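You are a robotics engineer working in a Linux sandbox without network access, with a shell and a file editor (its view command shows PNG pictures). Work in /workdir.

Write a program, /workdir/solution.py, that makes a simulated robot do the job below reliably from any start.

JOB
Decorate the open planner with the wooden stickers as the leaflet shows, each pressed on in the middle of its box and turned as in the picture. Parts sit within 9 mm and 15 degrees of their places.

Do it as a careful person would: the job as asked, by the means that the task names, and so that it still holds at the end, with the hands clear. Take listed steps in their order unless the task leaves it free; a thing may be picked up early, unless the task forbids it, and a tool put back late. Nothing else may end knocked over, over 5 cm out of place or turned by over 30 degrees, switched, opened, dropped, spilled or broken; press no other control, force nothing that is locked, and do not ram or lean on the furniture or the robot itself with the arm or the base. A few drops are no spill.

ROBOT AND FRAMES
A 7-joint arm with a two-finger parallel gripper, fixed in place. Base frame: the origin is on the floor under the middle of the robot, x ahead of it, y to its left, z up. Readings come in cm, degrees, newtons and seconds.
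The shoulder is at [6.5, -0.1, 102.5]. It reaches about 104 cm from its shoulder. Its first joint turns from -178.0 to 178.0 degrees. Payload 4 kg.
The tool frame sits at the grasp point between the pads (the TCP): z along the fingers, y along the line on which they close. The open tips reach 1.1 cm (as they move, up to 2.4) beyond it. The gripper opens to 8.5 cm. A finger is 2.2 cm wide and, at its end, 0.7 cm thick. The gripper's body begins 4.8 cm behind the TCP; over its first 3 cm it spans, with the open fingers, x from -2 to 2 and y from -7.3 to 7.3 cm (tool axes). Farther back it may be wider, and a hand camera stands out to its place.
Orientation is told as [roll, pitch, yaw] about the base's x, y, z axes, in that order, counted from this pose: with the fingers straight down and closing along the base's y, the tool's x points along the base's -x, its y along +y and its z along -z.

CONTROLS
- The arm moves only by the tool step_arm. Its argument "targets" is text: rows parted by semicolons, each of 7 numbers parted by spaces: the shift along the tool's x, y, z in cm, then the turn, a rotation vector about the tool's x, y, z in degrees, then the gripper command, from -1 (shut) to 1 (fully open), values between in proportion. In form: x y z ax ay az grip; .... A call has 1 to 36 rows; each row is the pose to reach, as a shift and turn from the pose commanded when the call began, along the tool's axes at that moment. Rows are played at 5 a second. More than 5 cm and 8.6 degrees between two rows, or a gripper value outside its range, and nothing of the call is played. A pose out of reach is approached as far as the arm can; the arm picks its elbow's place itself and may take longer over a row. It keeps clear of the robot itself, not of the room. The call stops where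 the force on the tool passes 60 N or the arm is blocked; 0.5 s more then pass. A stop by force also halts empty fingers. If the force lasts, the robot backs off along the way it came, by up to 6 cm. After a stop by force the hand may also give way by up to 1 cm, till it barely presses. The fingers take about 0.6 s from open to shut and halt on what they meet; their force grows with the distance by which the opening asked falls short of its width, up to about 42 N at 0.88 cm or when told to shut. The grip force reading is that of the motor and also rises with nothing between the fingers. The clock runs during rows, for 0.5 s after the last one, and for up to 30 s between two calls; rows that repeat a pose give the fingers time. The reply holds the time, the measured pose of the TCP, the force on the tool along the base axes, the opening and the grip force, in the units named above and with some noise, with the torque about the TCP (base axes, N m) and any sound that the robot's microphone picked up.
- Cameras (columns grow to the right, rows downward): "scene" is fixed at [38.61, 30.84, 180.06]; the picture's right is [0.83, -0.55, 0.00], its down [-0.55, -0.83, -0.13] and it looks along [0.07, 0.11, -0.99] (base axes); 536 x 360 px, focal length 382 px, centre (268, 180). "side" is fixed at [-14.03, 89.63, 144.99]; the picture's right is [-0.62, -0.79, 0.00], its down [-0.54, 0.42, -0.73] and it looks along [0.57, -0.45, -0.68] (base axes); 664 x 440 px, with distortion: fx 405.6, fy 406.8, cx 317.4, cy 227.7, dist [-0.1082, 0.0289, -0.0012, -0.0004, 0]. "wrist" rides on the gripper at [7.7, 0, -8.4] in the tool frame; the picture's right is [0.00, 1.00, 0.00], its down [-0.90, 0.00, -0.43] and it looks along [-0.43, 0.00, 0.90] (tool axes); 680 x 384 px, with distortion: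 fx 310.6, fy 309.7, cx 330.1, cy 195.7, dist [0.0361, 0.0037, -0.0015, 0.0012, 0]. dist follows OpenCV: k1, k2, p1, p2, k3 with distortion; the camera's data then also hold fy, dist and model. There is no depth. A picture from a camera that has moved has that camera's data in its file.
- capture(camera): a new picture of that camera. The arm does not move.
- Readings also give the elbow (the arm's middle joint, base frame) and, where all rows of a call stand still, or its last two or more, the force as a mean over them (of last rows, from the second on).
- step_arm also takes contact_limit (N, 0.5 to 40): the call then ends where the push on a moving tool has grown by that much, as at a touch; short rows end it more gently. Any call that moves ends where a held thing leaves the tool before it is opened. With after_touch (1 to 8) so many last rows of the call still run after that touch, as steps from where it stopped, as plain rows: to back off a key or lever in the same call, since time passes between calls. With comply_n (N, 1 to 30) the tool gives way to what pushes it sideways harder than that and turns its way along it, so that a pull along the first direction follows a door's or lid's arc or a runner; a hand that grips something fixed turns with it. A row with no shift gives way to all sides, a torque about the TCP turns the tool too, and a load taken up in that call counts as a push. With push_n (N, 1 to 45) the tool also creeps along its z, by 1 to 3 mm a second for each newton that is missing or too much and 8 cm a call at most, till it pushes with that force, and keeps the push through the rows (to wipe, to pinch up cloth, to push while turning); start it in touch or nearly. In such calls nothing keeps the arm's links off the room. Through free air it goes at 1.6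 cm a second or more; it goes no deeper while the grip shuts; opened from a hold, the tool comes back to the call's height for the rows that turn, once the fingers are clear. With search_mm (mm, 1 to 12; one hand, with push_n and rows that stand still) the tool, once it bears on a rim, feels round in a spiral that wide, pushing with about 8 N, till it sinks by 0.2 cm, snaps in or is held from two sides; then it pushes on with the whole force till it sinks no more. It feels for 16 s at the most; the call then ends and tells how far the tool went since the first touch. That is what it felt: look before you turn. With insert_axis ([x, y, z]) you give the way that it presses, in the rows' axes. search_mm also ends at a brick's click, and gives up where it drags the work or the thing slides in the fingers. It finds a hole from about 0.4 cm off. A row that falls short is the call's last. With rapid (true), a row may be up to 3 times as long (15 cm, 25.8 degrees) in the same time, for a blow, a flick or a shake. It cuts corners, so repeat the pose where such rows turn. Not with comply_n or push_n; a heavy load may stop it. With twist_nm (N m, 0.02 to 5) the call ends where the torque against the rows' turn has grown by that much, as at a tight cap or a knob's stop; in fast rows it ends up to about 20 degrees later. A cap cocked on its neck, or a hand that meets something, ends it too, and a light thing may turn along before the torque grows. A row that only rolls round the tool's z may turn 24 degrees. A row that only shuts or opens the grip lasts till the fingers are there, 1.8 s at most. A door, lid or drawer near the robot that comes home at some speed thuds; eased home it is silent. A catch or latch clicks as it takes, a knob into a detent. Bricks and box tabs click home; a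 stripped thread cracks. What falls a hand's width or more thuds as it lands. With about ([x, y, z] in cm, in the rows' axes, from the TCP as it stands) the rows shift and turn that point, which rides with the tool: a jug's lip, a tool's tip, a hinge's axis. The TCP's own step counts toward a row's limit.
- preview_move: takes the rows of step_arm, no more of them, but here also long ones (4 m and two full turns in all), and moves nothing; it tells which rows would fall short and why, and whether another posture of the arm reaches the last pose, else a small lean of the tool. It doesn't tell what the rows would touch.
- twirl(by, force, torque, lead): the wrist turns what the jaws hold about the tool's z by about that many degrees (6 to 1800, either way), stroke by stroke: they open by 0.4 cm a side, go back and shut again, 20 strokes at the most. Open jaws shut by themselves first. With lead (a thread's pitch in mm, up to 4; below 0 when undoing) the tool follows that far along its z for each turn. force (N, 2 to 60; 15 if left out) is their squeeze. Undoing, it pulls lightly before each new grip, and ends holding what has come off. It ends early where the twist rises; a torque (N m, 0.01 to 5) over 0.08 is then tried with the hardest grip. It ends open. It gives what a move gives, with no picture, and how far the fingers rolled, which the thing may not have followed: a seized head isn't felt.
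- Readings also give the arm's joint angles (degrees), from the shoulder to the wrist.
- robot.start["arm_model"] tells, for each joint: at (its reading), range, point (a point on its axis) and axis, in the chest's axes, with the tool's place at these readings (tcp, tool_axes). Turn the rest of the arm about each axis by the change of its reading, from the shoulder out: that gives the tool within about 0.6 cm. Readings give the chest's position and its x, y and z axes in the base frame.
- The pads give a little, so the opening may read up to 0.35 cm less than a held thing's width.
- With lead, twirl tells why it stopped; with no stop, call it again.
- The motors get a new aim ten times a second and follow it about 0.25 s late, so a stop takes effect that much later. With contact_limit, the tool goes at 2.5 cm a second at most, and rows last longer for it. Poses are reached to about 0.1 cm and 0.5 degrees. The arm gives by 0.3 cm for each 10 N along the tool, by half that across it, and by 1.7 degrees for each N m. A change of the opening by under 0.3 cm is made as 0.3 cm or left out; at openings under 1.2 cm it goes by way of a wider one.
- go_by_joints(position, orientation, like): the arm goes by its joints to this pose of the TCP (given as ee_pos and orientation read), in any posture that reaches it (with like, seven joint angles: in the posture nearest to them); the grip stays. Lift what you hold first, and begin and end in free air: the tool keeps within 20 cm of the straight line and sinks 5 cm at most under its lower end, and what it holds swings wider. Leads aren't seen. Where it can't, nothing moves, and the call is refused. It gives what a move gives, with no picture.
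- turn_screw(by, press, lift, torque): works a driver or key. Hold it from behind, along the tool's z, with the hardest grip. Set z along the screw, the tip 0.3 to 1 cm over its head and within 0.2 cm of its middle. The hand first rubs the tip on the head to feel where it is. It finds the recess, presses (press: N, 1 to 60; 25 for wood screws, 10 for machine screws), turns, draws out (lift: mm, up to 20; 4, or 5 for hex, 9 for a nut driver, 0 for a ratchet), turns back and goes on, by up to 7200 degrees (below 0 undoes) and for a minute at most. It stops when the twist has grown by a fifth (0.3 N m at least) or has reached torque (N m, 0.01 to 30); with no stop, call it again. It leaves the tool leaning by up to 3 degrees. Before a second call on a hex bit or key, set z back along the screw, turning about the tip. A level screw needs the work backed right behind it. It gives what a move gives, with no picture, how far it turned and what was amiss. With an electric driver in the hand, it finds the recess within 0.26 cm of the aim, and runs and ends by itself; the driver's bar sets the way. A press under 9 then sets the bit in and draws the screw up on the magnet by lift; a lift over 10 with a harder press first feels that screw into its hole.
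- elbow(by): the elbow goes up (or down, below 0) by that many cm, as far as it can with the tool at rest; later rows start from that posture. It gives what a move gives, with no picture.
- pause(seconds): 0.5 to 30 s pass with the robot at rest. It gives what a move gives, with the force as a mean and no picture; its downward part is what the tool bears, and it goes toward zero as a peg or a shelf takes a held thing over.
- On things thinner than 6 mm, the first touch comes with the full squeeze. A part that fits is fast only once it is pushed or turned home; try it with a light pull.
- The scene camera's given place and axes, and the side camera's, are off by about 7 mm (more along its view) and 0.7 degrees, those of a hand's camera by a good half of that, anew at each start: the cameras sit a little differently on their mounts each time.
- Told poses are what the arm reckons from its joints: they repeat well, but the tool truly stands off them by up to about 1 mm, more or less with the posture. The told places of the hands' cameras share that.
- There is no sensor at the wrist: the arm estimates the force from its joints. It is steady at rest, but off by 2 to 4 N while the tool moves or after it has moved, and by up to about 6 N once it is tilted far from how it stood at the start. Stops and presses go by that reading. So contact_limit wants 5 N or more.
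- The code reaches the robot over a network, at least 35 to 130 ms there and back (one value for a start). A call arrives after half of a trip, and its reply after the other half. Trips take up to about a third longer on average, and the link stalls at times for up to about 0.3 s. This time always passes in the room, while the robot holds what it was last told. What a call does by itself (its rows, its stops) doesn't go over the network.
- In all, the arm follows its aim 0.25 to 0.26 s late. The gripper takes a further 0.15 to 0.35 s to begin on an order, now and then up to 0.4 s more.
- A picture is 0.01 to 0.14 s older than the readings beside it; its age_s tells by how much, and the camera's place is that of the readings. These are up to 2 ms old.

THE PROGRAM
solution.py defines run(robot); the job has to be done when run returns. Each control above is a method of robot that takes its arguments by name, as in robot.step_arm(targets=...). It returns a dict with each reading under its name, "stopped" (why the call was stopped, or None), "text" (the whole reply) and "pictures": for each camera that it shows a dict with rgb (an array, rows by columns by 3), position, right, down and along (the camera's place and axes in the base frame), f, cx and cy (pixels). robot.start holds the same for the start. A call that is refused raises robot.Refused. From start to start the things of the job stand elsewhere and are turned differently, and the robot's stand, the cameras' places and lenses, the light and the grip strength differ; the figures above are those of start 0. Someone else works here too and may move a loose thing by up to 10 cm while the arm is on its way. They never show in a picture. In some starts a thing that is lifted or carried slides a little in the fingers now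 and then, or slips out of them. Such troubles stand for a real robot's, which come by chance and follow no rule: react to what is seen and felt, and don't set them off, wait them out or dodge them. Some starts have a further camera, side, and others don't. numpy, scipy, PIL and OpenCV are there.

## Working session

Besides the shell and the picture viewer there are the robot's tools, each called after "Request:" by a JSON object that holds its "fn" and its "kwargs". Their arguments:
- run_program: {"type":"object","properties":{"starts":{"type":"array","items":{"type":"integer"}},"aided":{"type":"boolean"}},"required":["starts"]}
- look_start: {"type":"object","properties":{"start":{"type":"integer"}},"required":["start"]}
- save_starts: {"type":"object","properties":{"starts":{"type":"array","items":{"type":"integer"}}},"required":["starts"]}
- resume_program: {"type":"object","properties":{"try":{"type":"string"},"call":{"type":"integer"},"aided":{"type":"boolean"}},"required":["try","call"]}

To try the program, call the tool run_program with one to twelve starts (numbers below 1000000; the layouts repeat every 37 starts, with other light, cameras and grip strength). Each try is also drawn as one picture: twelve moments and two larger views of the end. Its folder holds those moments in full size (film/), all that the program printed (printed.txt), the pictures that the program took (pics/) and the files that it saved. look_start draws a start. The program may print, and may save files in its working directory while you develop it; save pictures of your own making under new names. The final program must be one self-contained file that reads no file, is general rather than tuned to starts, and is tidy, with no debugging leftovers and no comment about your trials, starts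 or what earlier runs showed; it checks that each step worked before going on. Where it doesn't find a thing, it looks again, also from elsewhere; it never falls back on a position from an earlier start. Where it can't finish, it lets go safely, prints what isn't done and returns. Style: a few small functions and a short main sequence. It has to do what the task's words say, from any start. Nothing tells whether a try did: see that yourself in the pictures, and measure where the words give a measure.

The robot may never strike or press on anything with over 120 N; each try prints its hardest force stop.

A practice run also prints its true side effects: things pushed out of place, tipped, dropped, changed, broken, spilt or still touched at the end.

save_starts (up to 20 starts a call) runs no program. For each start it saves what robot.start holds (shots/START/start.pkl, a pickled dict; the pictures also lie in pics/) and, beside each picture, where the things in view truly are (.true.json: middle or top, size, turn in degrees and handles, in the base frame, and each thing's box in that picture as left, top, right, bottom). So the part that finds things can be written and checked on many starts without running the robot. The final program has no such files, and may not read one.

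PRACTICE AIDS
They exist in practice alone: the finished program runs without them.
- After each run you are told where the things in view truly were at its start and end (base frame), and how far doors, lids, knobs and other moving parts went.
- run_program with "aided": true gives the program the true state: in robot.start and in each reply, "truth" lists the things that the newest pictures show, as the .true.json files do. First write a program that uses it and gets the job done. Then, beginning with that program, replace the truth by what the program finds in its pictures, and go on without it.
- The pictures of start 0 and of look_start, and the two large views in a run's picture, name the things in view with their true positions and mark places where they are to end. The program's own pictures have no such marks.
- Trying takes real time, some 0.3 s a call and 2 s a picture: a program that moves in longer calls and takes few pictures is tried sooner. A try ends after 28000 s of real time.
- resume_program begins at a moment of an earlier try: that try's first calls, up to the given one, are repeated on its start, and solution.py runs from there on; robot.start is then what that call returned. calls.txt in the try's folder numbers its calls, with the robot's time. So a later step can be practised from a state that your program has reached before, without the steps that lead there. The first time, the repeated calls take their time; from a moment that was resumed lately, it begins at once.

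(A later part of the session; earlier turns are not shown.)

```bash
cd /workdir && sed -n 1,420p main.py
```

```text
"""Decorates the open planner with the wooden stickers as the leaflet shows.

The wrist camera finds the planner and the leaflet by their printed lines. The drawings on the leaflet tell what each
sticker looks like and where it goes. Each sticker is then picked, laid in its box, checked and pressed on.
Lengths are in cm, angles in degrees, forces in N.
"""
from itertools import product

import cv2
import numpy as np
from scipy.ndimage import binary_fill_holes, map_coordinates
from scipy.optimize import least_squares
from scipy.sparse.csgraph import dijkstra
from scipy.spatial import Delaunay, KDTree
from scipy.spatial.transform import Rotation

# The planner's print, about the middle of its spine. The leaflet shows the same, enlarged and on a slope.
COLUMNS, LEFT_ROWS, RIGHT_ROWS = (1.5, 6.45, 11.4), (-8.35, -3.15, 2.05), (-8.35, -4.35, -0.35, 3.65, 7.65)
LINES = np.reshape([[-x, LEFT_ROWS[0], -x, LEFT_ROWS[-1]] for x in COLUMNS]
                   + [[-COLUMNS[0], y, -COLUMNS[-1], y] for y in LEFT_ROWS + RIGHT_ROWS[-1:]]
                   + [[COLUMNS[0], y, COLUMNS[-1], y] for y in RIGHT_ROWS]
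                   + [[COLUMNS[1], RIGHT_ROWS[0], COLUMNS[1], RIGHT_ROWS[-1]]], (-1, 2, 2))
DISCS = np.reshape([[-1.1, y, 1.1, y] for y in np.linspace(-7.8, 7.8, 7)], (-1, 2, 2))
SPINE = np.array([[[0, -8.8], [0, 8.8]]])
LEAFLET_SCALE, LEAFLET_TILT = 1.42, 60

# Sizes, and heights over the page, whose own height is measured.
PLANNER, PAGES, BOARD, DISC = map(np.array, ([25.1, 19], [23.7, 17.8], [23, 16], [2.4, 0.4]))
THICKNESS, RAIL_LENGTH, RAIL_WIDTH, RAIL_HEIGHT, RAIL_OFFSET = 0.45, 22, 1.0, 1.0, 4.2
PAGE_GUESS, TABLE, RAIL_TOP, DISC_TOP, LEAFLET_MIDDLE, CARRY, HOVER = 75, -1.2, 0.6, 1.2, 11.2, 2.0, 7

# The hand: from the TCP to the fingertips, from these to the wrist, and from the wrist to the shoulder at most and at least.
TIP, HAND, ARM, FOLDED = 2.33, 33.3, 72.8, 28
FINGER_WIDTH, FINGER_THICKNESS, FULL_OPENING, MARGIN = 2.2, 0.7, 8.5, 0.25
CORNERS = np.array([[1, 1], [1, -1], [-1, -1], [-1, 1]])
UP, DOWNWARD, CLEAR_SIGHT = np.array([0, 0, 1.0]), np.diag([-1.0, 1, -1]), np.array([-0.26, 0, 0.966])

# Under load the arm gives upward and outward: the way in which it gives, and the force per cm.
GIVE, STIFFNESS = np.array([0.3, 0, 0.954]), 13

# The two presses, and the length and number of pushes that may free a sticker.
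FIRM_PRESS, LIGHT_PRESS, SWEEP, MOST_SWEEPS = 20, 9, 3, 6

# Scores at which a thing counts as seen; the errors at which a sticker counts as in its place and as lying flat.
SOME_LINES, GOOD_LINES, GOOD_BOARD, FAIR_MATCH, GOOD_MATCH = 0.35, 0.7, 0.55, 0.55, 0.75
GOOD_PLACE, GOOD_TURN, LEANING = 0.4, 7, 13

# About how steeply a sticker leans that has fallen across an edge.
STEEP = 40


class Trouble(Exception):
    """The job can't go on."""


# Geometry

def wrap(angle, period=360):
    return (angle + period / 2) % period - period / 2


def pose(x=0, y=0, z=0, yaw=0, tilt=0, roll=0, scale=1):
    """A 4 x 4 frame, turned about the vertical, then about its own x, then about its own z."""
    frame = np.eye(4)
    frame[:3, :3] = Rotation.from_euler('ZXZ', [yaw, tilt, roll], degrees=True).as_matrix() * scale
    frame[:3, 3] = x, y, z
    return frame


def origin(frame):
    return frame[:3, 3]


def distance(frame, other):
    return np.linalg.norm(origin(frame) - origin(other))


def placed(frame, point):
    return pose(*point - origin(frame)) @ frame


def yaw_of(frame):
    return np.degrees(np.arctan2(frame[1, 0], frame[0, 0]))


def tilt_of(frame):
    return np.degrees(np.arctan2(np.hypot(*frame[:2, 2]), frame[2, 2]))


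def tipped(frame, tilt):
    """The frame, tipped by so much in each of eight ways."""
    return [frame @ pose(yaw=way, tilt=tilt, roll=-way) for way in range(0, 360, 45)]


def levelled(frame):
    return pose(*origin(frame), yaw_of(frame))


def outof(frame, points):
    """Points given in the frame, as they lie outside it."""
    points = np.asarray(points, float)
    return points @ frame[:3, :points.shape[-1]].T + origin(frame)


def into(frame, points):
    return outof(np.linalg.inv(frame), points)


def sample(segments, count):
    """So many points along each segment."""
    return np.linspace(segments[:, 0], segments[:, 1], 2 * count + 1, axis=1)[:, 1::2].reshape(-1, 2)


def resample(values, along, at):
    return np.column_stack([np.interp(at, along, column) for column in values.T])


def rim(corners, count=20):
    return sample(np.stack([corners, np.roll(corners, 1, axis=0)], axis=1), count)


def edge(frame, size):
    """Points round a rectangle."""
    return outof(frame, rim(CORNERS * size / 2, int(3 * max(size))))


def depth_in(frame, size, points):
    """How far each of the points lies inside a rectangle; below 0 outside."""
    return (np.divide(size, 2) - abs(into(frame, points)[..., :2])).min(-1)


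def crowding(obstacles, frame, size):
    """How deep obstacles that stand about as high as the frame reach into a rectangle there."""
    return depth_in(frame, size, obstacles[obstacles[:, 2] > frame[2, 3] - THICKNESS / 2]).max(initial=0)


def highest(obstacles, points, radius, floor):
    """For each point, the height of the highest obstacle within radius, or the floor."""
    return np.array([obstacles[near, 2].max(initial=floor) for near in KDTree(obstacles[:, :2]).query_ball_point(points, radius)])


def cheapest_path(points, costs, start, goal, stride):
    """The points on the cheapest way from start to goal; costs are per cm."""
    tree = KDTree(points)
    strides = tree.sparse_distance_matrix(tree, stride).tocsr().multiply(costs)
    onward = dijkstra(strides, indices=tree.query(goal)[1], return_predecessors=True)[1]
    path = [tree.query(start)[1]]
    while onward[path[-1]] >= 0:
        path.append(onward[path[-1]])
    return np.vstack([start, points[path[1:-1]], goal])


def footprint(opening):
    """The room that the fingers need, with a margin."""
    return FINGER_WIDTH + 2 * MARGIN, opening + 2 * FINGER_THICKNESS + 2 * MARGIN


def best(results):
    return max(results, key=lambda result: result[0])


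# Pictures

class View:
    """An undistorted picture with its camera. mount is the camera's shift and turn from where it is told to be."""

    def __init__(self, picture, mount):
        self.position, self.mount = np.array(picture['position']), mount
        self.axes = np.array([picture['right'], picture['down'], picture['along']])
        self.eye = self.position - mount[:3] @ self.axes
        self.lens = np.array([[picture['f'], 0, picture['cx']], [0, picture.get('fy', picture['f']), picture['cy']], [0, 0, 1]])
        maps = cv2.initUndistortRectifyMap(self.lens, np.array(picture.get('dist', np.zeros(5))), None, self.lens,
                                           picture['rgb'].shape[1::-1], cv2.CV_32FC1)
        self.rgb = cv2.remap(picture['rgb'], *maps, cv2.INTER_CUBIC).astype(np.float32)
        grey, tones = self.rgb.mean(2, keepdims=True), 160 * np.log((self.rgb + 40) / 150)
        self.colour = cv2.GaussianBlur(4 * tones - 3 * tones.mean(2, keepdims=True), (0, 0), 0.6)
        self.wood = cv2.GaussianBlur((self.rgb[..., 0] - self.rgb[..., 2]) / (grey[..., 0] + 40), (0, 0), 1.5)
        grey = cv2.GaussianBlur(grey, (0, 0), 0.7) + 1
        paper = cv2.morphologyEx(grey, cv2.MORPH_CLOSE, np.ones((7, 7)))
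        self.lit = paper > 0.4 * np.percentile(paper, 90)
        self.ink = (1 - grey / paper) * self.lit

    def homography(self, frame, mount=None):
        mount = self.mount if mount is None else mount
        axes = Rotation.from_rotvec(mount[3:], degrees=True).as_matrix() @ self.axes
        return self.lens @ np.column_stack([axes @ frame[:3, :2], axes @ (origin(frame) - self.position) + mount[:3]])

    def pixels(self, frame, points, mount=None):
        homography = self.homography(frame, mount)
        rays = points @ homography[:, :2].T + homography[:, 2]
        return rays[..., :2] / np.maximum(rays[..., 2:], 1e-3)

    def on_level(self, point, height):
        """Where the line of sight through the point has this height."""
        return self.eye + (point - self.eye) * (height - self.eye[2]) / (point[2] - self.eye[2])

    def flatten(self, image, frame, size, res):
        """What the image shows on the frame's plane, at res pixels to the cm."""
        width, height = (round(length * res) for length in size)
        grid = np.array([[1, 0, -(width - 1) / 2], [0, -1, (height - 1) / 2], [0, 0, res]]) / res
        return cv2.warpPerspective(image, self.homography(frame) @ grid, (width, height),
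                                   flags=cv2.INTER_LINEAR | cv2.WARP_INVERSE_MAP)


class Pattern:
    """A flat picture to look for, with the mask of what counts in it and the contrast that is mere noise.
    How brightly it is lit doesn't count; if it may be shaded, nor does a slope in that light."""

    def __init__(self, image, mask, res, noise, shaded=False):
        self.mask, self.res, self.noise = np.float32(mask), res, noise
        lights = np.float32([mask, *np.indices(mask.shape) * mask] if shaded else [mask])
        self.lights = np.linalg.qr(lights.reshape(len(lights), -1).T)[0].T.reshape(lights.shape).copy()
        self.kernel = np.float32(np.atleast_3d(image) * mask[..., None])
        self.kernel -= np.tensordot(self.lights, np.tensordot(self.lights, self.kernel), (0, 0))
        self.kernel /= np.linalg.norm(self.kernel)

    def match(self, view, image, frame, leeway):
        """The best correlation within leeway of the frame, and the frame shifted there."""
        size = np.array(self.mask.shape[::-1]) / self.res + np.multiply(leeway, 2)
        flat, count = np.atleast_3d(view.flatten(image, frame, size, self.res)), self.mask.sum()

        def sums(values, kernel=self.mask):
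            return cv2.matchTemplate(values, kernel, cv2.TM_CCORR)
        spread = sums(np.sum(flat ** 2, 2)) - sum(sums(channel, light) ** 2 for channel in cv2.split(flat) for light in self.lights)
        scores = sums(flat, self.kernel) / np.sqrt(np.maximum(spread, 0) + count * self.noise ** 2)
        _, score, _, (column, row) = cv2.minMaxLoc(scores)
        return score, frame @ pose(crest(scores[row], column) / self.res, -crest(scores[:, column], row) / self.res)


def crest(values, peak):
    """Where the values peak, between their samples, counted from the middle one."""
    before, top, after = np.pad(values, 1, 'reflect')[peak:peak + 3]
    return peak + (after - before) / (4 * top - 2 * before - 2 * after + 1e-6) - (len(values) - 1) / 2


def draw(segments, size, res):
    drawing = np.zeros([round(length * res) for length in size[::-1]], np.float32)
    for start, end in np.round((segments * [1, -1] + np.divide(size, 2)) * res - 0.5).astype(int):
        cv2.line(drawing, start, end, 1)
    return drawing


def line_guesses(view, frames, leeway):
    """The likeliest places of the planner's print near these trial frames."""
    drawing = draw(np.concatenate([LINES, DISCS, SPINE]), (25, 19), 16)
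    drawing = cv2.resize(drawing, None, fx=0.25, fy=0.25, interpolation=cv2.INTER_AREA)
    pattern = Pattern(cv2.GaussianBlur(drawing, (0, 0), 0.8), cv2.dilate(drawing, np.ones((5, 5))) > 0, 4, 0.01)
    ink = cv2.GaussianBlur(np.minimum(view.ink, 0.12), (0, 0), 1.5)
    matches = sorted((pattern.match(view, ink, frame, leeway) for frame in frames), key=lambda match: -match[0])
    return [frame for _, frame in matches[:10]]


def trace_lines(view, frame, mount, reach, least):
    """Seeks ink across the printed lines, up to reach away. Gives the share that has some, of what is in sight or of
    least; those points; the ink's pixels; and for each the cm across the line per pixel."""
    points = sample(LINES, 20)
    normals = np.repeat(np.sign(LINES[:, 1] - LINES[:, 0])[:, ::-1], 20, axis=0)
    steps = np.linspace(-1, 1, 31)
    tracks = view.pixels(frame, points[:, None] + normals[:, None] * reach * steps[:, None], mount)
    ink = map_coordinates(view.ink, tracks.T[::-1], order=1).T
    peak = np.arange(len(points)), (ink * (1 - 0.6 * steps ** 2)).argmax(1)
    seen = map_coordinates(view.lit, tracks[:, 15].T[::-1], order=0)
    good = seen & (ink[peak] - ink[:, [0, -1]].min(1) > 0.04) & (abs(steps[peak[1]]) < 0.65)
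    across = (tracks[:, -1] - tracks[:, 0])[good]
    return (good.sum() / max(seen.sum(), least * len(points)), points[good], tracks[peak][good],
            across * 2 * reach / np.sum(across ** 2, 1, keepdims=True))


def adjust(views, traces, model, values, guess, firmness, slack):
    """The values at which the lines, placed by model(values) -> (frame, mount), lie on the traced ink.
    firmness holds each value to its guess."""
    def errors(trial):
        frame, mount = model(trial)
        return np.concatenate([np.sum((view.pixels(frame, points, mount) - ink) * across, 1)
                               for view, (_, points, ink, across) in zip(views, traces)] + [(trial - guess) * firmness])
    return least_squares(errors, values, loss='cauchy', f_scale=slack, max_nfev=20).x


def fit_lines(view, model, guess, firmness, least):
    """Fits the frame model(values) to the view. Gives the share of the lines that agree, and the frame."""
    values = guess
    for reach in (0.8, 0.6, 0.4, 0.25, 0.2):
        trace = trace_lines(view, model(values), None, reach, least)
        if trace[0] < 0.2:
            break
        values = adjust([view], [trace], lambda v: (model(v), None), values, guess, firmness, reach / 4)
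    return trace[0], model(values)


def fit_planner(view, guess, least=0.8):
    return fit_lines(view, lambda v: pose(*v), [*origin(guess), yaw_of(guess)], [0, 0, 0.1, 0], least)


def fit_leaflet(view, guess, least=0.8):
    values = [*origin(guess), yaw_of(guess), LEAFLET_TILT, 0]
    return fit_lines(view, lambda v: pose(*v, LEAFLET_SCALE), values, [0, 0, 0, 0, 0.1, 0.1], least)


def find_planner(view, near):
    frames = [pose(*near, yaw) for yaw in range(0, 360, 3)]
    return best(fit_planner(view, guess) for guess in line_guesses(view, frames, 25))


def find_leaflet(view, height):
    camera = pose(*view.eye[:2], height, np.degrees(np.arctan2(-view.axes[2, 0], view.axes[2, 1])))
    frames = [camera @ pose(0, ahead, 0, turn, LEAFLET_TILT, 0, LEAFLET_SCALE)
              for turn in range(-40, 41, 4) for ahead in np.arange(20, 75, 1.2)]
    return best(fit_leaflet(view, guess) for guess in line_guesses(view, frames, (18, 1.5)))


def find_board(view, guess, leeway, turns, res=4):
    """A sticker board is a rectangle of wood with other colours round it."""
    image = np.pad(np.ones(BOARD[::-1] * res), 2 * res)
    pattern = Pattern(image, image >= 0, res, 0.04)
    return best(pattern.match(view, view.wood, guess @ pose(yaw=turn), leeway) for turn in turns)


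def read_drawings(view, leaflet, res=20):
    """For each sticker drawn on the leaflet, its place on the planner and its mask about that place."""
    size = np.array([24.4, 18])
    flat = cv2.GaussianBlur(view.flatten(view.rgb, leaflet, size, res), (0, 0), 0.6) + 1
    paper = cv2.morphologyEx(cv2.medianBlur(flat, 5), cv2.MORPH_CLOSE, np.ones((4 * res, 4 * res)))
    dark = (1 - flat / cv2.blur(paper, (res, res))).max(2)
    dark -= np.median(dark)
    lines = draw(LINES, size, res)
    marks = (dark > 0.4 * np.median(dark[lines > 0])) & (cv2.dilate(lines, np.ones((7, 7))) == 0)
    marks[:, abs(np.arange(marks.shape[1]) / res - size[0] / 2) < COLUMNS[0]] = False
    marks = cv2.morphologyEx(marks.astype(np.uint8), cv2.MORPH_CLOSE, np.ones((3, 3)))
    for contour in cv2.findContours(marks, cv2.RETR_EXTERNAL, cv2.CHAIN_APPROX_NONE)[0]:
        mask = cv2.drawContours(np.zeros_like(marks), [contour], 0, 1, cv2.FILLED)
        mask = cv2.morphologyEx(mask, cv2.MORPH_CLOSE, cv2.getStructuringElement(cv2.MORPH_ELLIPSE, (9, 9)))
        mask = cv2.morphologyEx(binary_fill_holes(mask).astype(np.uint8), cv2.MORPH_OPEN, np.ones((3, 3)))
        x, y, width, height = cv2.boundingRect(mask)
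        if 1.5 * res < min(width, height) and max(width, height) < 4.8 * res and mask.sum() > 0.3 * width * height:
            place = pose((x + width / 2) / res - size[0] / 2, size[1] / 2 - (y + height / 2) / res)
            yield place, mask[y:y + height, x:x + width], res


class Sticker:
    """What the leaflet tells of a sticker, and where it was last seen: frame is the middle of its face."""

    def __init__(self, view, leaflet, place, mask, res):
        self.place, self.frame, self.pressed, self.taken_back, self.sweeps = place, None, False, False, 0
        size = np.array(mask.shape[::-1]) / res
        self.patterns = []
        for pattern_res in (8, 16):
            image = view.flatten(view.colour, leaflet @ place, size, pattern_res)
            inner = cv2.erode(mask, cv2.getStructuringElement(cv2.MORPH_ELLIPSE, (5, 5)), borderValue=0)
            inner = cv2.resize(inner * 255, image.shape[1::-1], interpolation=cv2.INTER_AREA) > 127
            self.patterns.append(Pattern(image, inner, pattern_res, 5, shaded=True))
        hull = cv2.convexHull(cv2.findNonZero(cv2.erode(mask, np.ones((3, 3)), borderValue=0)))[:, 0]
        self.outline = rim(((hull + 0.5) / res - size / 2) * [1, -1])

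    def __str__(self):
        return 'the sticker for the box at ({:.0f}, {:.0f}) cm on the planner'.format(*origin(self.place))

    def grasps(self):
        """Frames of the hand in the sticker's levelled one, each with the width there and a cost that is low for a square,
        level and central hold."""
        outline = into(levelled(self.frame), outof(self.frame, self.outline))
        for angle in range(0, 360, 5):
            x, y, z = into(pose(yaw=angle), outline).T
            sides = y < y.min() + 0.07, y > y.max() - 0.07
            (near, far), heights, width = [x[side] for side in sides], [z[side].mean() for side in sides], np.ptp(y)
            held = np.clip(near.mean(), far.min(), far.max())
            held = np.clip(held, near.min(), near.max()), held
            cost = 3 * max(near.min() - far.max(), far.min() - near.max(), -0.4) / width + 0.2 * width + 2 * np.ptp(heights)
            for leeway, dearer in ((0.6, 0), (1.05, 1.5)):
                for middle in np.clip(np.array([0, -1, 1]) * (leeway - 0.1), max(held) - leeway, min(held) + leeway):
                    yield pose(yaw=angle) @ pose(middle, (y.min() + y.max()) / 2, min(heights)), width, cost + dearer + abs(middle) / 2

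    def refine(self, view, guess, leeway=0.4, most_turn=12):
        return best(self.patterns[1].match(view, view.colour, guess @ pose(yaw=turn), leeway)
                    for turn in np.arange(-most_turn, most_turn + 1, 1.5))

    def find(self, view, guess, leeway):
        """The best match at any turn; of turns that fit about equally, the one nearest to the guess."""
        rough = best(self.patterns[0].match(view, view.colour, guess @ pose(yaw=turn), leeway) for turn in range(0, 360, 10))[1]
        anyhow, near = self.refine(view, rough), self.refine(view, placed(guess, origin(rough)), most_turn=36)
        return near if near[0] > anyhow[0] - 0.05 else anyhow

    def tip_to_fit(self, views, frames):
        """The score and frame of the sticker in these views: the best of the frames, tipped for as long as it then fits better."""
        def fit(trial):
            matches = [self.refine(view, trial, 0.3, 3) for view in views]
            return np.mean([score for score, _ in matches]), matches[-1][1]
        match = best(map(fit, frames))
        while (better := best(map(fit, tipped(match[1], 9))))[0] > match[0] + 0.008:
            match = better
        return match

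    def triangulate(self, views, frames):
        """The sticker's frames in two views, moved to the height at which their lines of sight meet."""
        for _ in range(2):
            ends = [[view.on_level(origin(frame), height) for view, frame in zip(views, frames)] for height in (0, 1)]
            gap, next_gap = (first - second for first, second in ends)
            height = gap @ (gap - next_gap) / np.sum((gap - next_gap) ** 2)
            frames = [self.refine(view, placed(frame, view.on_level(origin(frame), height)))[1] for view, frame in zip(views, frames)]
        return frames


class Board:
    """A sticker board: where it was last seen, and how far the robot has slid it."""

    def __init__(self, frame):
        self.frame, self.slid = frame, np.zeros(3)

    @property
    def displaced(self):
        return np.linalg.norm(self.slid) > 1.5

    @property
    def rails(self):
        return [self.frame @ pose(0, side * RAIL_OFFSET, RAIL_HEIGHT) for side in (-1, 1)]


# The arm

class Arm:
    """Moves the point between the fingertips. The tool has a turn about its axis and a lean away from the shoulder."""
```

```bash
cd /workdir && sed -n 420,720p main.py
```

```text
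    """Moves the point between the fingertips. The tool has a turn about its axis and a lean away from the shoulder."""

    def __init__(self, robot):
        self.robot, self.state, self.opening, self.mount = robot, robot.start, FULL_OPENING, np.zeros(6)
        self.shoulder = np.add(robot.start['chest position'], [*robot.start['arm_model']['point'][0][:2], 0])
        self.camera = (robot.start['pictures']['wrist']['position'] - self.tip) @ self.axes

    @property
    def axes(self):
        return Rotation.from_euler('xyz', self.state['orientation'], degrees=True).as_matrix() @ DOWNWARD

    @property
    def tip(self):
        return self.state['ee_pos'] + TIP * self.axes[:, 2]

    @property
    def frame(self):
        """The frame at the fingertips, with z back up the fingers."""
        return np.vstack([np.column_stack([self.axes @ DOWNWARD, self.tip]), [0, 0, 0, 1]])

    @property
    def holding(self):
        return self.opening == 0 and self.state['opening'] > 0.5

    def bearing(self, point):
        x, y, _ = np.transpose(point - self.shoulder)
        return np.degrees(np.arctan2(y, x))

    def facing(self, point):
        """A level frame at the point, with x away from the shoulder."""
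        return pose(*point, self.bearing(point))

    def turn_for(self, frame):
        return wrap(yaw_of(frame) - self.bearing(origin(frame)) + 180)

    def attitude(self, point, turn, lean):
        return Rotation.from_euler('ZYZ', np.transpose([self.bearing(point), -lean, turn - 180]), degrees=True).as_matrix() @ DOWNWARD

    def spare(self, point, lean=0):
        """How much farther the arm could stretch when at this point."""
        return ARM - np.linalg.norm(point - HAND * self.attitude(point, 0, lean)[:, 2] - self.shoulder)

    def least_lean(self, point):
        return next((lean for lean in np.arange(0, 60, 0.5) if self.spare(point, lean) >= 0), 60)

    def play(self, rows, **options):
        """Plays rows of shift and rotation; tells whether they ran to their end."""
        grip = min(2 * self.opening / FULL_OPENING - 1, 1)
        targets = '; '.join(' '.join(f'{value:.3f}' for value in (*row, grip)) for row in rows)
        self.state = self.robot.step_arm(targets=targets, **options)
        return not self.state['stopped']

    def move(self, points, turn=None, lean=None):
        """Goes to a point, or through several, leaning no more than it must unless told to; tells whether it got there."""
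        path, axes = np.vstack([self.tip, points]), self.axes
        lean_now = np.degrees(np.arctan2(self.facing(path[0])[:3, 0] @ axes[:, 2], -axes[2, 2]))
        turn_now = -yaw_of(self.attitude(path[0], 0, lean_now).T @ axes)
        turn, lean = turn_now if turn is None else turn, self.least_lean(path[-1]) if lean is None else lean
        along = np.append(0, np.cumsum(np.linalg.norm(np.diff(path, axis=0), axis=1)))
        path = resample(path, along, np.linspace(0, along[-1], 200))
        attitudes = self.attitude(path, *np.linspace([turn_now, lean_now], [turn, lean], 200).T)
        rows = np.column_stack([(path - TIP * attitudes[:, :, 2] - self.state['ee_pos']) @ axes,
                                Rotation.from_matrix(axes.T @ attitudes).as_rotvec(degrees=True)])
        rows[0] = 0
        steps = np.linalg.norm(np.diff(rows, axis=0).reshape(-1, 2, 3), axis=2) / [1.5 if self.holding else 3.8, 7.5]
        along = np.append(0, np.cumsum(steps.max(1)))
        ticks = np.linspace(0, along[-1], int(along[-1]) + 2)[1:]
        if not self.play(resample(rows, along, ticks[:20])):
            return False
        if len(ticks) > 20 and (np.linalg.norm(self.tip - path[0]) > 1 or not np.allclose(self.axes, axes, atol=0.1)):
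            return self.move(path[along > ticks[19]], turn, lean)
        return np.linalg.norm(self.tip - path[-1]) < 0.8

    def shift(self, way, step, **options):
        """Shifts the tool without turning it, by step cm a row."""
        shares = np.linspace(0, 1, int(np.linalg.norm(way) / step) + 2)[1:]
        return self.play([[*share * way @ self.axes, 0, 0, 0] for share in shares], **options)

    def touch(self, depth):
        """Sinks by at most depth; tells whether it met something."""
        return not self.shift(-depth * UP, 0.12, contact_limit=6)

    def push(self, force, opening=0):
        """Pushes on what it touches, against the way the arm gives so that it doesn't drag; gives the force felt."""
        self.opening = opening
        self.play(np.zeros((10, 6)), push_n=force, insert_axis=(-self.facing(self.tip)[:3, :3] @ GIVE @ self.axes).tolist())
        return self.state['force'][2]

    def ease_off(self):
        self.shift(self.facing(self.tip)[:3, :3] @ GIVE * (self.state['force'][2] / STIFFNESS + 0.6), 0.35)

    def set_opening(self, opening):
        self.opening = opening
        self.play(np.zeros((3, 6)))

    def look(self):
        self.state = self.robot.pause(seconds=0.5)
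        return View(self.robot.capture(camera='wrist')['pictures']['wrist'], self.mount)

    def sees(self, view, frame, radius=0):
        """Whether the view just taken shows all within radius of the frame's middle, above the fingertips."""
        pixels = view.pixels(frame, CORNERS * radius)
        fingertips = view.pixels(self.frame, np.array([-FINGER_WIDTH / 2, 0]))[1]
        return np.all((0 < pixels) & (pixels < [view.rgb.shape[1], fingertips]))

    def swing(self, point, turn, lean):
        """Goes through free air by the joints, which keeps the elbow up and the wrist from turning over."""
        axes = self.attitude(point, turn, lean)
        try:
            self.state = self.robot.go_by_joints(
                position=(point - TIP * axes[:, 2]).tolist(),
                orientation=Rotation.from_matrix(axes @ DOWNWARD).as_euler('xyz', degrees=True).tolist(),
                like=[float(self.bearing(point)), *self.robot.start['joint angles'][1:6], float(turn)])
        except self.robot.Refused:
            self.move(point, turn, lean)

    def look_at(self, point, away, turn=0, lean=0):
        """A picture from so far away, with the point in the middle of what the fingers leave clear."""
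        for lean in sorted(range(80), key=lambda other: abs(other - lean)):
            tip = point
            for _ in range(4):
                tip = point - self.attitude(tip, turn, lean) @ (CLEAR_SIGHT * away + self.camera)
            if 0 <= self.spare(tip, lean) <= ARM - FOLDED:
                break
        self.swing(tip, turn, lean)
        return self.look()


# The job

class Job:
    """What is known of the things on the table, and the steps of the work."""

    def __init__(self, robot):
        self.arm, self.stickers, self.boards, self.leaflet = Arm(robot), [], [], None
        scene = View(robot.start['pictures']['scene'], np.zeros(6))
        middle = scene.eye + scene.axes[2] * (PAGE_GUESS - scene.eye[2]) / scene.axes[2, 2]
        self.planner = self.arm.facing(middle) @ pose(10)

    def level(self, point, height):
        """The point, at a height over the page."""
        return np.array([*point[:2], self.planner[2, 3] + height])

    def rise(self, height):
        climb = self.level(self.arm.tip, height)[2] - self.arm.tip[2]
        return climb < 0.2 or self.arm.move(self.level(self.arm.tip, height))

    def around(self, point, offsets):
        """Points of the table near this one: so far away from the robot, and so far to its left."""
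        return outof(self.arm.facing(self.level(point, 0)), offsets)

    def look_over(self, frame):
        """A picture from above, lengthwise along the frame's x."""
        return self.arm.look_at(origin(frame), 27, wrap(self.arm.turn_for(frame) + 90, 180))

    def seek_planner(self, offsets=((0, 0), (10, 0), (5, 24), (5, -24), (-15, 0), (24, 0))):
        """Looks for the planner round where it was last seen, and gives a close view of it."""
        self.rise(HOVER)
        self.arm.set_opening(FULL_OPENING)
        for point in self.around(origin(self.planner), offsets):
            share, frame = find_planner(self.arm.look_at(point, 44, lean=15), point)
            if share < SOME_LINES:
                continue
            view = self.look_over(frame)
            share, frame = find_planner(view, origin(frame))
            if share > GOOD_LINES:
                self.planner = pose(*self.level(origin(frame), 0), yaw_of(frame))
                return view
        raise Trouble('the planner was not found')

    def follow_planner(self, view):
        """Corrects the planner's place by a close view; tells whether that shows it about where it was."""
        share, frame = fit_planner(view, self.planner, least=0.25)
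        seen = share > GOOD_LINES and distance(frame, self.planner) < 0.8
        if seen:
            self.planner = pose(*self.level(origin(frame), 0), yaw_of(frame))
        return seen

    def calibrate(self):
        """Measures the wrist camera's mounting and the page's height by looking at the planner from several sides."""
        for _ in range(3):
            self.seek_planner()
            points = self.around(origin(self.planner), ((0, 0), (0, 0), (0, 11), (0, -11), (0, 0)))
            ways = (29, 110), (29, -110), (29, 0), (29, 0), (33, 0, 42)
            views = [self.arm.look_at(point, *way) for point, way in zip(points, ways)]
            traces = [trace_lines(view, find_planner(view, origin(self.planner))[1], None, 0.25, 0.8) for view in views]
            guess = [*origin(self.planner), yaw_of(self.planner), *self.arm.mount]
            values = adjust(views, traces, lambda v: (pose(*v[:4]), v[4:]), guess, guess, [0] * 4 + [0.1] * 6, 0.2)
            if all(trace_lines(view, pose(*values[:4]), values[4:], 0.2, 0.8)[0] > GOOD_LINES for view in views):
                self.planner, self.arm.mount = pose(*values[:4]), values[4:]
                return
        raise Trouble('the wrist camera could not be calibrated')

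    def seek_leaflet(self):
        for point in self.around(origin(self.planner), ((22, 0), (18, 22), (18, -22), (5, 35), (5, -35))):
            point = self.level(point, LEAFLET_MIDDLE)
            share, frame = find_leaflet(self.arm.look_at(point, 46, lean=62), point[2])
            if share < SOME_LINES:
                continue
            share, self.leaflet = fit_leaflet(self.arm.look_at(origin(frame), 34, lean=65), frame)
            if share > GOOD_LINES:
                return
        raise Trouble('the leaflet was not found')

    def read_part(self, aim):
        """The stickers that a close view of this point of the leaflet shows whole, each with its distance from the point."""
        view = self.arm.look_at(outof(self.leaflet, aim), 31, lean=65)
        share, frame = fit_leaflet(view, self.leaflet, least=0.5)
        return [(np.hypot(*place[:2, 3] - aim), Sticker(view, frame, place, *drawing)) for place, *drawing in read_drawings(view, frame)
                if share > GOOD_LINES and self.arm.sees(view, frame @ place, 2.2)]

    def read_leaflet(self):
        """Reads the leaflet quarter by quarter. The stickers nearest to the spine will be done first."""
        for _ in range(3):
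            self.seek_leaflet()
            parts = [self.read_part(aim) for aim in product((-COLUMNS[1], COLUMNS[1]), (-5.5, 3.5))]
            if all(parts):
                for _, sticker in sorted(sum(parts, []), key=lambda reading: reading[0]):
                    if all(distance(sticker.place, other.place) > 2 for other in self.stickers):
                        self.stickers.append(sticker)
                self.stickers.sort(key=lambda sticker: abs(sticker.place[0, 3]))
                return
        raise Trouble('the leaflet could not be read')

    def recognise(self, view, sticker, guess, leeway, steep=False):
        """Where the view shows this sticker, unless that spot looks more like another one, or is on the hand or the leaflet.
        If steep, it may lean against something."""
        guesses = [pose(*self.level(origin(guess), height + THICKNESS), yaw_of(guess)) for height in (RAIL_TOP, TABLE / 2)]
        score, frame = best(sticker.find(view, guess, leeway) for guess in guesses + tipped(guesses[1], STEEP) * steep)
        if steep:
            score, frame = sticker.refine(view, placed(frame, view.on_level(origin(frame), guesses[1][2, 3])))
        if score < GOOD_MATCH + 0.1:
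            score, frame = sticker.tip_to_fit([view], [frame])
        if score < GOOD_MATCH or not self.arm.sees(view, frame) or into(self.leaflet, origin(frame))[2] < 0:
            return None
        return None if any(other.find(view, frame, 0.6)[0] > score for other in self.stickers if other is not sticker) else frame

    def board_at(self, point):
        return next((board for board in self.boards if depth_in(board.frame, BOARD, point) > 0), None)

    def riders(self, board):
        return [sticker for sticker in self.stickers if sticker.frame is not None and self.board_at(origin(sticker.frame)) is board]

    def relocate(self, board, frame):
        for sticker in self.riders(board):
            sticker.frame = frame @ np.linalg.inv(board.frame) @ sticker.frame
        board.frame = frame

    def see_board(self, point):
        """Looks for a board near the point, then at it from close by. Gives the board, if there is one."""
        self.rise(HOVER)
        self.arm.set_opening(FULL_OPENING)
        guess = self.arm.facing(self.level(point, RAIL_TOP - RAIL_HEIGHT))
        score, frame = find_board(self.arm.look_at(origin(guess), 40, lean=10), guess, 16, range(-180, 0, 3))
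        if score > GOOD_BOARD - 0.1:
            score, frame = find_board(self.look_over(frame), frame, 6, np.arange(-15, 16, 1.5))
        if score < GOOD_BOARD:
            return None
        board = next((board for board in self.boards if distance(board.frame, frame) < 14), None)
        if board is None:
            self.boards.append(board := Board(frame))
        self.relocate(board, frame @ pose(yaw=180 * round((yaw_of(board.frame) - yaw_of(frame)) / 180)))
        return board

    def scan(self, first):
        """Yields close views of the table, each with the frame it is taken of: these points, the boards, and all round."""
        rest = self.around(origin(self.planner), ((-4, -29), (-4, 29), (0, 0), (-14, -42), (-14, 42), (8, -24), (8, 24), (-15, 0)))
        for count, point in enumerate([*first, *rest]):
            board = self.see_board(point)
            middle = self.arm.facing(point) @ pose(yaw=-90) if board is None or count < len(first) else board.frame
            yield self.look_over(middle), middle

    def survey(self):
        for view, middle in self.scan([]):
            for sticker in self.stickers:
                if sticker.frame is None:
                    sticker.frame = self.recognise(view, sticker, middle, 16)
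            if all(sticker.frame is not None for sticker in self.stickers):
                return

    def locate(self, sticker, turn=None):
        """Sights the sticker from two places, which also gives its height and tilt. Gives the view from right above it.
        With a turn of the hand, it looks from that side, for a sticker that may lean steeply."""
        arm, views, frames = self.arm, [], [sticker.frame]
        for aside in (7, 0):
            above = self.level(origin(frames[-1]), HOVER)
            across = arm.attitude(above, arm.turn_for(arm.frame) if turn is None else turn, 0)[:, 1]
            self.rise(CARRY)
            arm.move(above - np.copysign(aside, across @ (above - arm.shoulder)) * across, turn)
            views.append(arm.look())
            frames.append(self.recognise(views[-1], sticker, frames[-1], 4, steep=turn is not None))
            if frames[-1] is None:
                return None
        frames = sticker.triangulate(views, frames[1:])
        trials = frames[:1], frames[1:], tipped(levelled(frames[1]), STEEP)
        score, frame = best(sticker.tip_to_fit(views, trial) for trial in trials)
        frame = sticker.triangulate(views, [frame, frame])[1]
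        if score < GOOD_MATCH or not TABLE - 0.3 < frame[2, 3] - self.planner[2, 3] < CARRY + 0.5:
            return None
        sticker.frame = frame if tilt_of(frame) > LEANING else levelled(frame)
        return views[1]
```

```bash
cd /workdir && sed -n 720,1000p main.py
```

```text
        return views[1]

    def seek(self, sticker):
        """Locates the sticker where it was last seen, if need be from other sides, or else wherever a scan shows it.
        Gives the view from above it."""
        last = sticker.frame
        for turn in (None, 45, 135, -45, -135):
            if last is not None and (view := self.locate(sticker, turn)):
                return view
        for view, middle in self.scan([] if last is None else [self.level(origin(last), 0)]):
            sticker.frame = self.recognise(view, sticker, middle if last is None else placed(last, origin(middle)), 16)
            if sticker.frame is not None and (view := self.locate(sticker)):
                return view
        sticker.frame = None

    def obstacles(self, sticker):
        """Points on the upper edges of everything on the table but this sticker."""
        points = [edge(self.planner, PAGES)] + [edge(self.planner @ pose(*disc.mean(0), DISC_TOP), DISC) for disc in DISCS]
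        for board in self.boards:
            points += [edge(board.frame, BOARD)] + [edge(rail, (RAIL_LENGTH, RAIL_WIDTH)) for rail in board.rails]
        for other in self.stickers:
            if other is not sticker and other.frame is not None:
                on_rail = pose(*self.level(origin(other.frame), RAIL_TOP), yaw_of(other.frame))
                points.append(outof((self.planner @ other.place if other.pressed else on_rail) @ pose(z=THICKNESS), other.outline[::4]))
        return np.concatenate(points)

    def plan_grasp(self, sticker):
        """The hand's frame in the sticker's, and the width there. The pads must hold it squarely, both fingertips must
        rest on what it lies on, and there must be room for the fingers and the wrist's turn, here and in its box."""
        choices, obstacles, here = [], self.obstacles(sticker), levelled(sticker.frame)
        rails = [rail for board in self.boards for rail in board.rails
                 if np.all(abs(into(rail, origin(sticker.frame)) - THICKNESS * UP) < [RAIL_LENGTH / 2, 1.5, 0.4])]
        for grasp, width, cost in sticker.grasps():
            for frame in (here, self.planner @ sticker.place @ pose(z=THICKNESS)):
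                turn = abs(self.arm.turn_for(frame @ grasp))
                cost += 4 * crowding(obstacles, frame @ grasp, footprint(width + 1.2)) + turn / 1000 + max(0, turn - 140) / 10
            for rail in rails:
                for side in (-1, 1):
                    pad = outof(here @ grasp, [[end * FINGER_WIDTH / 2, side * (width + 1.2) / 2] for end in (-1, 1)])
                    across = into(pose(*origin(sticker.frame), yaw_of(rail)), pad)[:, 1]
                    cost += 5 * max(0, 0.6 - np.ptp(np.clip(across, -RAIL_WIDTH / 2, RAIL_WIDTH / 2)))
            if crowding(obstacles, here @ grasp, footprint(width + 1.2)) < MARGIN / 2:
                choices.append((-cost, grasp, width))
        return best(choices)[1:] if choices else None

    def pick(self, sticker, grasp, width):
        """Grips the sticker with the fingertips level with its underside, clear of the glue; tells whether it has it."""
        arm, hand = self.arm, levelled(sticker.frame) @ grasp
        floor = origin(hand) - THICKNESS * UP
        arm.set_opening(width + 1.2)
        if not arm.move(self.level(floor, CARRY + 0.5), arm.turn_for(hand)) or sticker.refine(arm.look(), sticker.frame)[0] < FAIR_MATCH:
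            return False
        if arm.move(floor + 0.8 * UP, arm.turn_for(hand)):
            arm.touch(0.9 if tilt_of(sticker.frame) > LEANING else 1.8)
        if not -0.55 < arm.tip[2] - floor[2] < 0.32:
            return False
        arm.set_opening(0)
        if abs(arm.state['opening'] - width) > 0.7:
            arm.set_opening(width + 1.2)
            return False
        arm.shift(0.6 * UP, 0.3)
        return arm.holding

    def carry(self, sticker, hand):
        """Takes the held sticker to above this frame of the hand: low, and over flat ground as far as can be, so that a
        slip does no harm. Tells whether it is still held."""
        arm, obstacles = self.arm, self.obstacles(sticker)
        ends, table, page = np.array([arm.tip, origin(hand)])[:, :2], self.level(arm.tip, TABLE)[2], self.planner[2, 3]
        grid = ends.mean(0) + np.array(list(product(np.arange(-45, 45, 1.2), repeat=2)))
        too_far = np.linalg.norm(grid - arm.shoulder[:2], axis=1) > np.linalg.norm(ends - arm.shoulder[:2], axis=1).max() + 1.5
        off_area = (Delaunay(obstacles[:, :2]).find_simplex(grid) < 0) & (np.linalg.norm(grid - self.planner[:2, 3], axis=1) > 13)
        path = cheapest_path(grid, 1 + 4 * (highest(obstacles, grid, 1.8, table) - table) + 20 * (too_far | off_area), *ends, 1.8)
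        clearance = 0.55 + 2 * np.sin(np.radians(arm.least_lean(origin(hand)) + tilt_of(sticker.frame)))
        path = np.column_stack([path, highest(obstacles, path, 4, page) + clearance])
        if path[0, 2] < arm.tip[2] + 0.2 or arm.move(path[0]):
            arm.move(path[1:], arm.turn_for(hand))
        return arm.holding

    def set_down(self):
        self.arm.touch(min(self.arm.tip[2] - self.level(self.arm.tip, TABLE - 0.3)[2], 4))
        self.arm.set_opening(self.arm.state['opening'] + 1)

    def lay(self, sticker, grasp):
        """Carries the sticker to its box, looks how it sits in the fingers, and sets it down there. If the planner isn't
        seen there, the sticker goes back to where it lay while the planner is sought."""
        arm, astray = self.arm, False
        if self.carry(sticker, self.planner @ sticker.place @ grasp):
            view, fingers = arm.look(), arm.frame @ pose(z=THICKNESS)
            score, held = sticker.find(view, fingers @ np.linalg.inv(grasp), 1.2)
            if score > FAIR_MATCH:
                grasp = np.linalg.inv(held) @ fingers
            astray = not self.follow_planner(view) and not sticker.taken_back
            if self.carry(sticker, (levelled(sticker.frame) if astray else self.planner @ sticker.place) @ grasp):
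                self.set_down()
        sticker.frame, sticker.taken_back = pose(*arm.tip, yaw_of(arm.frame)) @ np.linalg.inv(grasp), astray
        arm.shift(CARRY * UP, 0.8)
        if astray:
            self.seek_planner()

    def in_place(self, sticker, leniency=1):
        error = np.linalg.inv(self.planner @ sticker.place) @ sticker.frame
        return np.hypot(*error[:2, 3]) < GOOD_PLACE * leniency and abs(yaw_of(error)) < GOOD_TURN * leniency

    def plan_sweep(self, sticker):
        """The hand's frame behind the sticker, and the way from there. The shut fingertips must catch its rim and pass over
        everything else, and nothing may stand in the sticker's way. Downhill is best."""
        choices, obstacles, outline = [], self.obstacles(sticker), outof(sticker.frame, sticker.outline)
        ground, tips = outline[:, 2].min() - THICKNESS, np.array([FINGER_WIDTH, 2 * FINGER_THICKNESS])
        for heading, aside, turn in product(range(0, 360, 15), (0, -0.4, 0.4), (90, 0)):
            lane, (length, width) = pose(*origin(sticker.frame)[:2], 0, heading) @ pose(0, aside), np.roll(tips, turn // 90)
            x, y, z = into(lane, outline).T
            back = np.where(abs(y) < width / 2, x, np.inf).argmin()
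            start = x[back] - length / 2 - 0.4
            passed = depth_in(lane @ pose(start + SWEEP / 2), (SWEEP + length + 0.4, width + 0.4), obstacles) > 0
            height = obstacles[passed, 2].max(initial=ground) + 0.15
            ahead = lane @ pose((x.max() + SWEEP) / 2, (y.min() + y.max()) / 2, ground + THICKNESS)
            merit = 4 * min(z[back] - height, 0.3) - crowding(obstacles, ahead, (x.max() + SWEEP, np.ptp(y) + 0.5))
            merit += sticker.frame[:3, 2] @ lane[:3, 0] + 0.2 * width - 0.3 * abs(aside)
            choices.append((merit, lane @ pose(start, 0, height, turn), SWEEP * lane[:3, 0]))
        return best(choices)[1:]

    def sweep(self, sticker):
        """Pushes a sticker that leans on something or is hemmed in to where it lies flat and free."""
        arm, (hand, way) = self.arm, self.plan_sweep(sticker)
        start, turn = origin(hand), wrap(arm.turn_for(hand), 180)
        arm.set_opening(0)
        if arm.move(self.level(start, CARRY + 1), turn) and arm.move(start + 0.7 * UP, turn):
            arm.shift((0.15 if arm.touch(1.2) else 0.5) * UP, 0.5)
            arm.shift(way, 0.3, contact_limit=8)
            sticker.frame = pose(*way / 2) @ sticker.frame
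        arm.shift(CARRY * UP, 0.8)

    def meet(self, sticker):
        """Sets the fingertips on the sticker in its box; tells whether they met something of its thickness."""
        arm, top = self.arm, self.level(origin(sticker.frame), THICKNESS)
        return arm.move(top + 0.8 * UP) and arm.touch(1.7) and abs(arm.tip[2] - top[2]) < 0.3

    def press(self, sticker):
        """Presses the sticker on with the shut fingertips, firmly and then lightly; tells whether it took the force."""
        self.arm.set_opening(0)
        for force in (FIRM_PRESS, LIGHT_PRESS):
            felt = self.arm.push(force) if self.meet(sticker) else 0
            self.arm.ease_off()
            if felt < force - 5:
                return False
        return True

    def stays(self, sticker):
        """Looks whether the pressed sticker is still in its box. One that has come away with the fingertips is put back,
        and they are spread on it, which parts them from it; it then needs pressing again."""
        arm, guess = self.arm, placed(sticker.frame, self.level(origin(sticker.frame), THICKNESS))
        for wipes in range(5):
            self.rise(HOVER)
            score, frame = sticker.refine(arm.look(), guess, 1)
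            if score > GOOD_MATCH:
                sticker.frame = frame
                return wipes == 0 and self.in_place(sticker, 1.6)
            arm.set_opening(0)
            if not self.meet(sticker):
                break
            arm.push(FIRM_PRESS)
            arm.push(FIRM_PRESS, opening=1.3)
            arm.ease_off()
        return False

    def slide(self, board, way):
        """Takes the board by a free stretch of rail and slides it, with the stickers on it."""
        arm, obstacles = self.arm, self.obstacles(None)
        spots = [rail @ pose(x, 0, THICKNESS) for x in np.arange(-8, 8.1, 0.5) for rail in board.rails]
        spot = max(spots, key=lambda spot: min(arm.spare(origin(spot)), arm.spare(origin(spot) + way), 1)
                   - 20 * crowding(obstacles, spot, footprint(4)) - 0.05 * distance(spot, board.frame))
        grip, turn = self.level(origin(spot), RAIL_TOP - 0.5), wrap(arm.turn_for(spot), 180)
        lean = max(arm.least_lean(grip), arm.least_lean(grip + way))
        arm.set_opening(RAIL_WIDTH + 2.6)
        if arm.move(self.level(grip, CARRY + 1), turn) and arm.move(grip + 1.2 * UP, turn, lean) and not arm.touch(1.2):
            arm.set_opening(0)
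            start = arm.tip
            if abs(arm.state['opening'] - RAIL_WIDTH) < 0.5:
                arm.shift(way, 0.8)
            slid = pose(*(arm.tip - start)[:2])
            self.relocate(board, slid @ board.frame)
            board.slid += origin(slid)
            arm.set_opening(RAIL_WIDTH + 1.5)
        arm.shift(CARRY * UP, 1)

    def draw_nearer(self, board):
        """Slides the board the shortest way that brings its stickers within upright reach and keeps it off the planner."""
        if self.see_board(origin(board.frame)) is not board:
            return
        outline, outward = edge(board.frame, BOARD + [1, 0]), self.arm.facing(origin(board.frame))
        for length in np.arange(1, 14, 0.5):
            for angle in sorted(range(-70, 71, 5), key=abs):
                way = -length * (outward @ pose(yaw=angle))[:3, 0]
                if (all(self.arm.spare(origin(sticker.frame) + way) > 0.8 for sticker in self.riders(board))
                        and all(depth_in(self.planner, PLANNER, outline + way * share).max() < -0.5 for share in (0.5, 1))):
                    return self.slide(board, way)

    def put_back(self, board):
        for _ in range(3):
            if board.displaced and self.see_board(origin(board.frame)) is board:
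                self.slide(board, -board.slid)

    def apply(self, sticker):
        """Looks, and does the next thing that the sticker needs, till it is pressed on."""
        misses = 0
        for _ in range(14):
            view = self.seek(sticker)
            if view is None:
                return
            board = self.board_at(origin(sticker.frame))
            if board is None and depth_in(self.planner, PLANNER, origin(sticker.frame)) > 0 and not self.follow_planner(view):
                self.seek_planner()
            if self.in_place(sticker):
                pressed = self.press(sticker)
                sticker.pressed = self.stays(sticker) and pressed
                if sticker.pressed:
                    return
            elif board is not None and self.arm.spare(origin(sticker.frame)) < 0:
                self.draw_nearer(board)
            elif misses == 2 or (plan := self.plan_grasp(sticker)) is None:
                if sticker.sweeps == MOST_SWEEPS:
                    return
                self.sweep(sticker)
                sticker.sweeps, misses = sticker.sweeps + 1, 0
            elif self.pick(sticker, *plan):
                self.lay(sticker, plan[0])
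            else:
                misses += 1

    def inspect(self):
        """Checks from above that each pressed sticker lies in its box; one that has left it is no longer taken as pressed."""
        view = self.seek_planner()
        for sticker in self.stickers:
            if sticker.pressed:
                score, sticker.frame = sticker.find(view, self.planner @ sticker.place @ pose(z=THICKNESS), 1.5)
                sticker.pressed = score > FAIR_MATCH and self.in_place(sticker, 2)

    def withdraw(self):
        """Sets down whatever is held and lifts the open hand clear."""
        if self.arm.holding:
            self.set_down()
        self.rise(2 * HOVER)
        self.arm.set_opening(FULL_OPENING)

    def report(self):
        for sticker in self.stickers:
            if not sticker.pressed:
                print(f'Not done: {sticker} is not pressed on in its place.')
        if any(board.displaced for board in self.boards):
            print('Not done: a sticker board is not back in its place.')


def run(robot):
    job = Job(robot)
    try:
        job.calibrate()
        job.read_leaflet()
        job.survey()
        for _ in range(3):
            for sticker in job.stickers:
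                if not sticker.pressed:
                    job.apply(sticker)
            for board in job.boards:
                job.put_back(board)
            job.inspect()
            if all(sticker.pressed for sticker in job.stickers):
                break
    except (Trouble, robot.Refused) as reason:
        print('The job is not done:', reason)
    job.withdraw()
    job.report()
```

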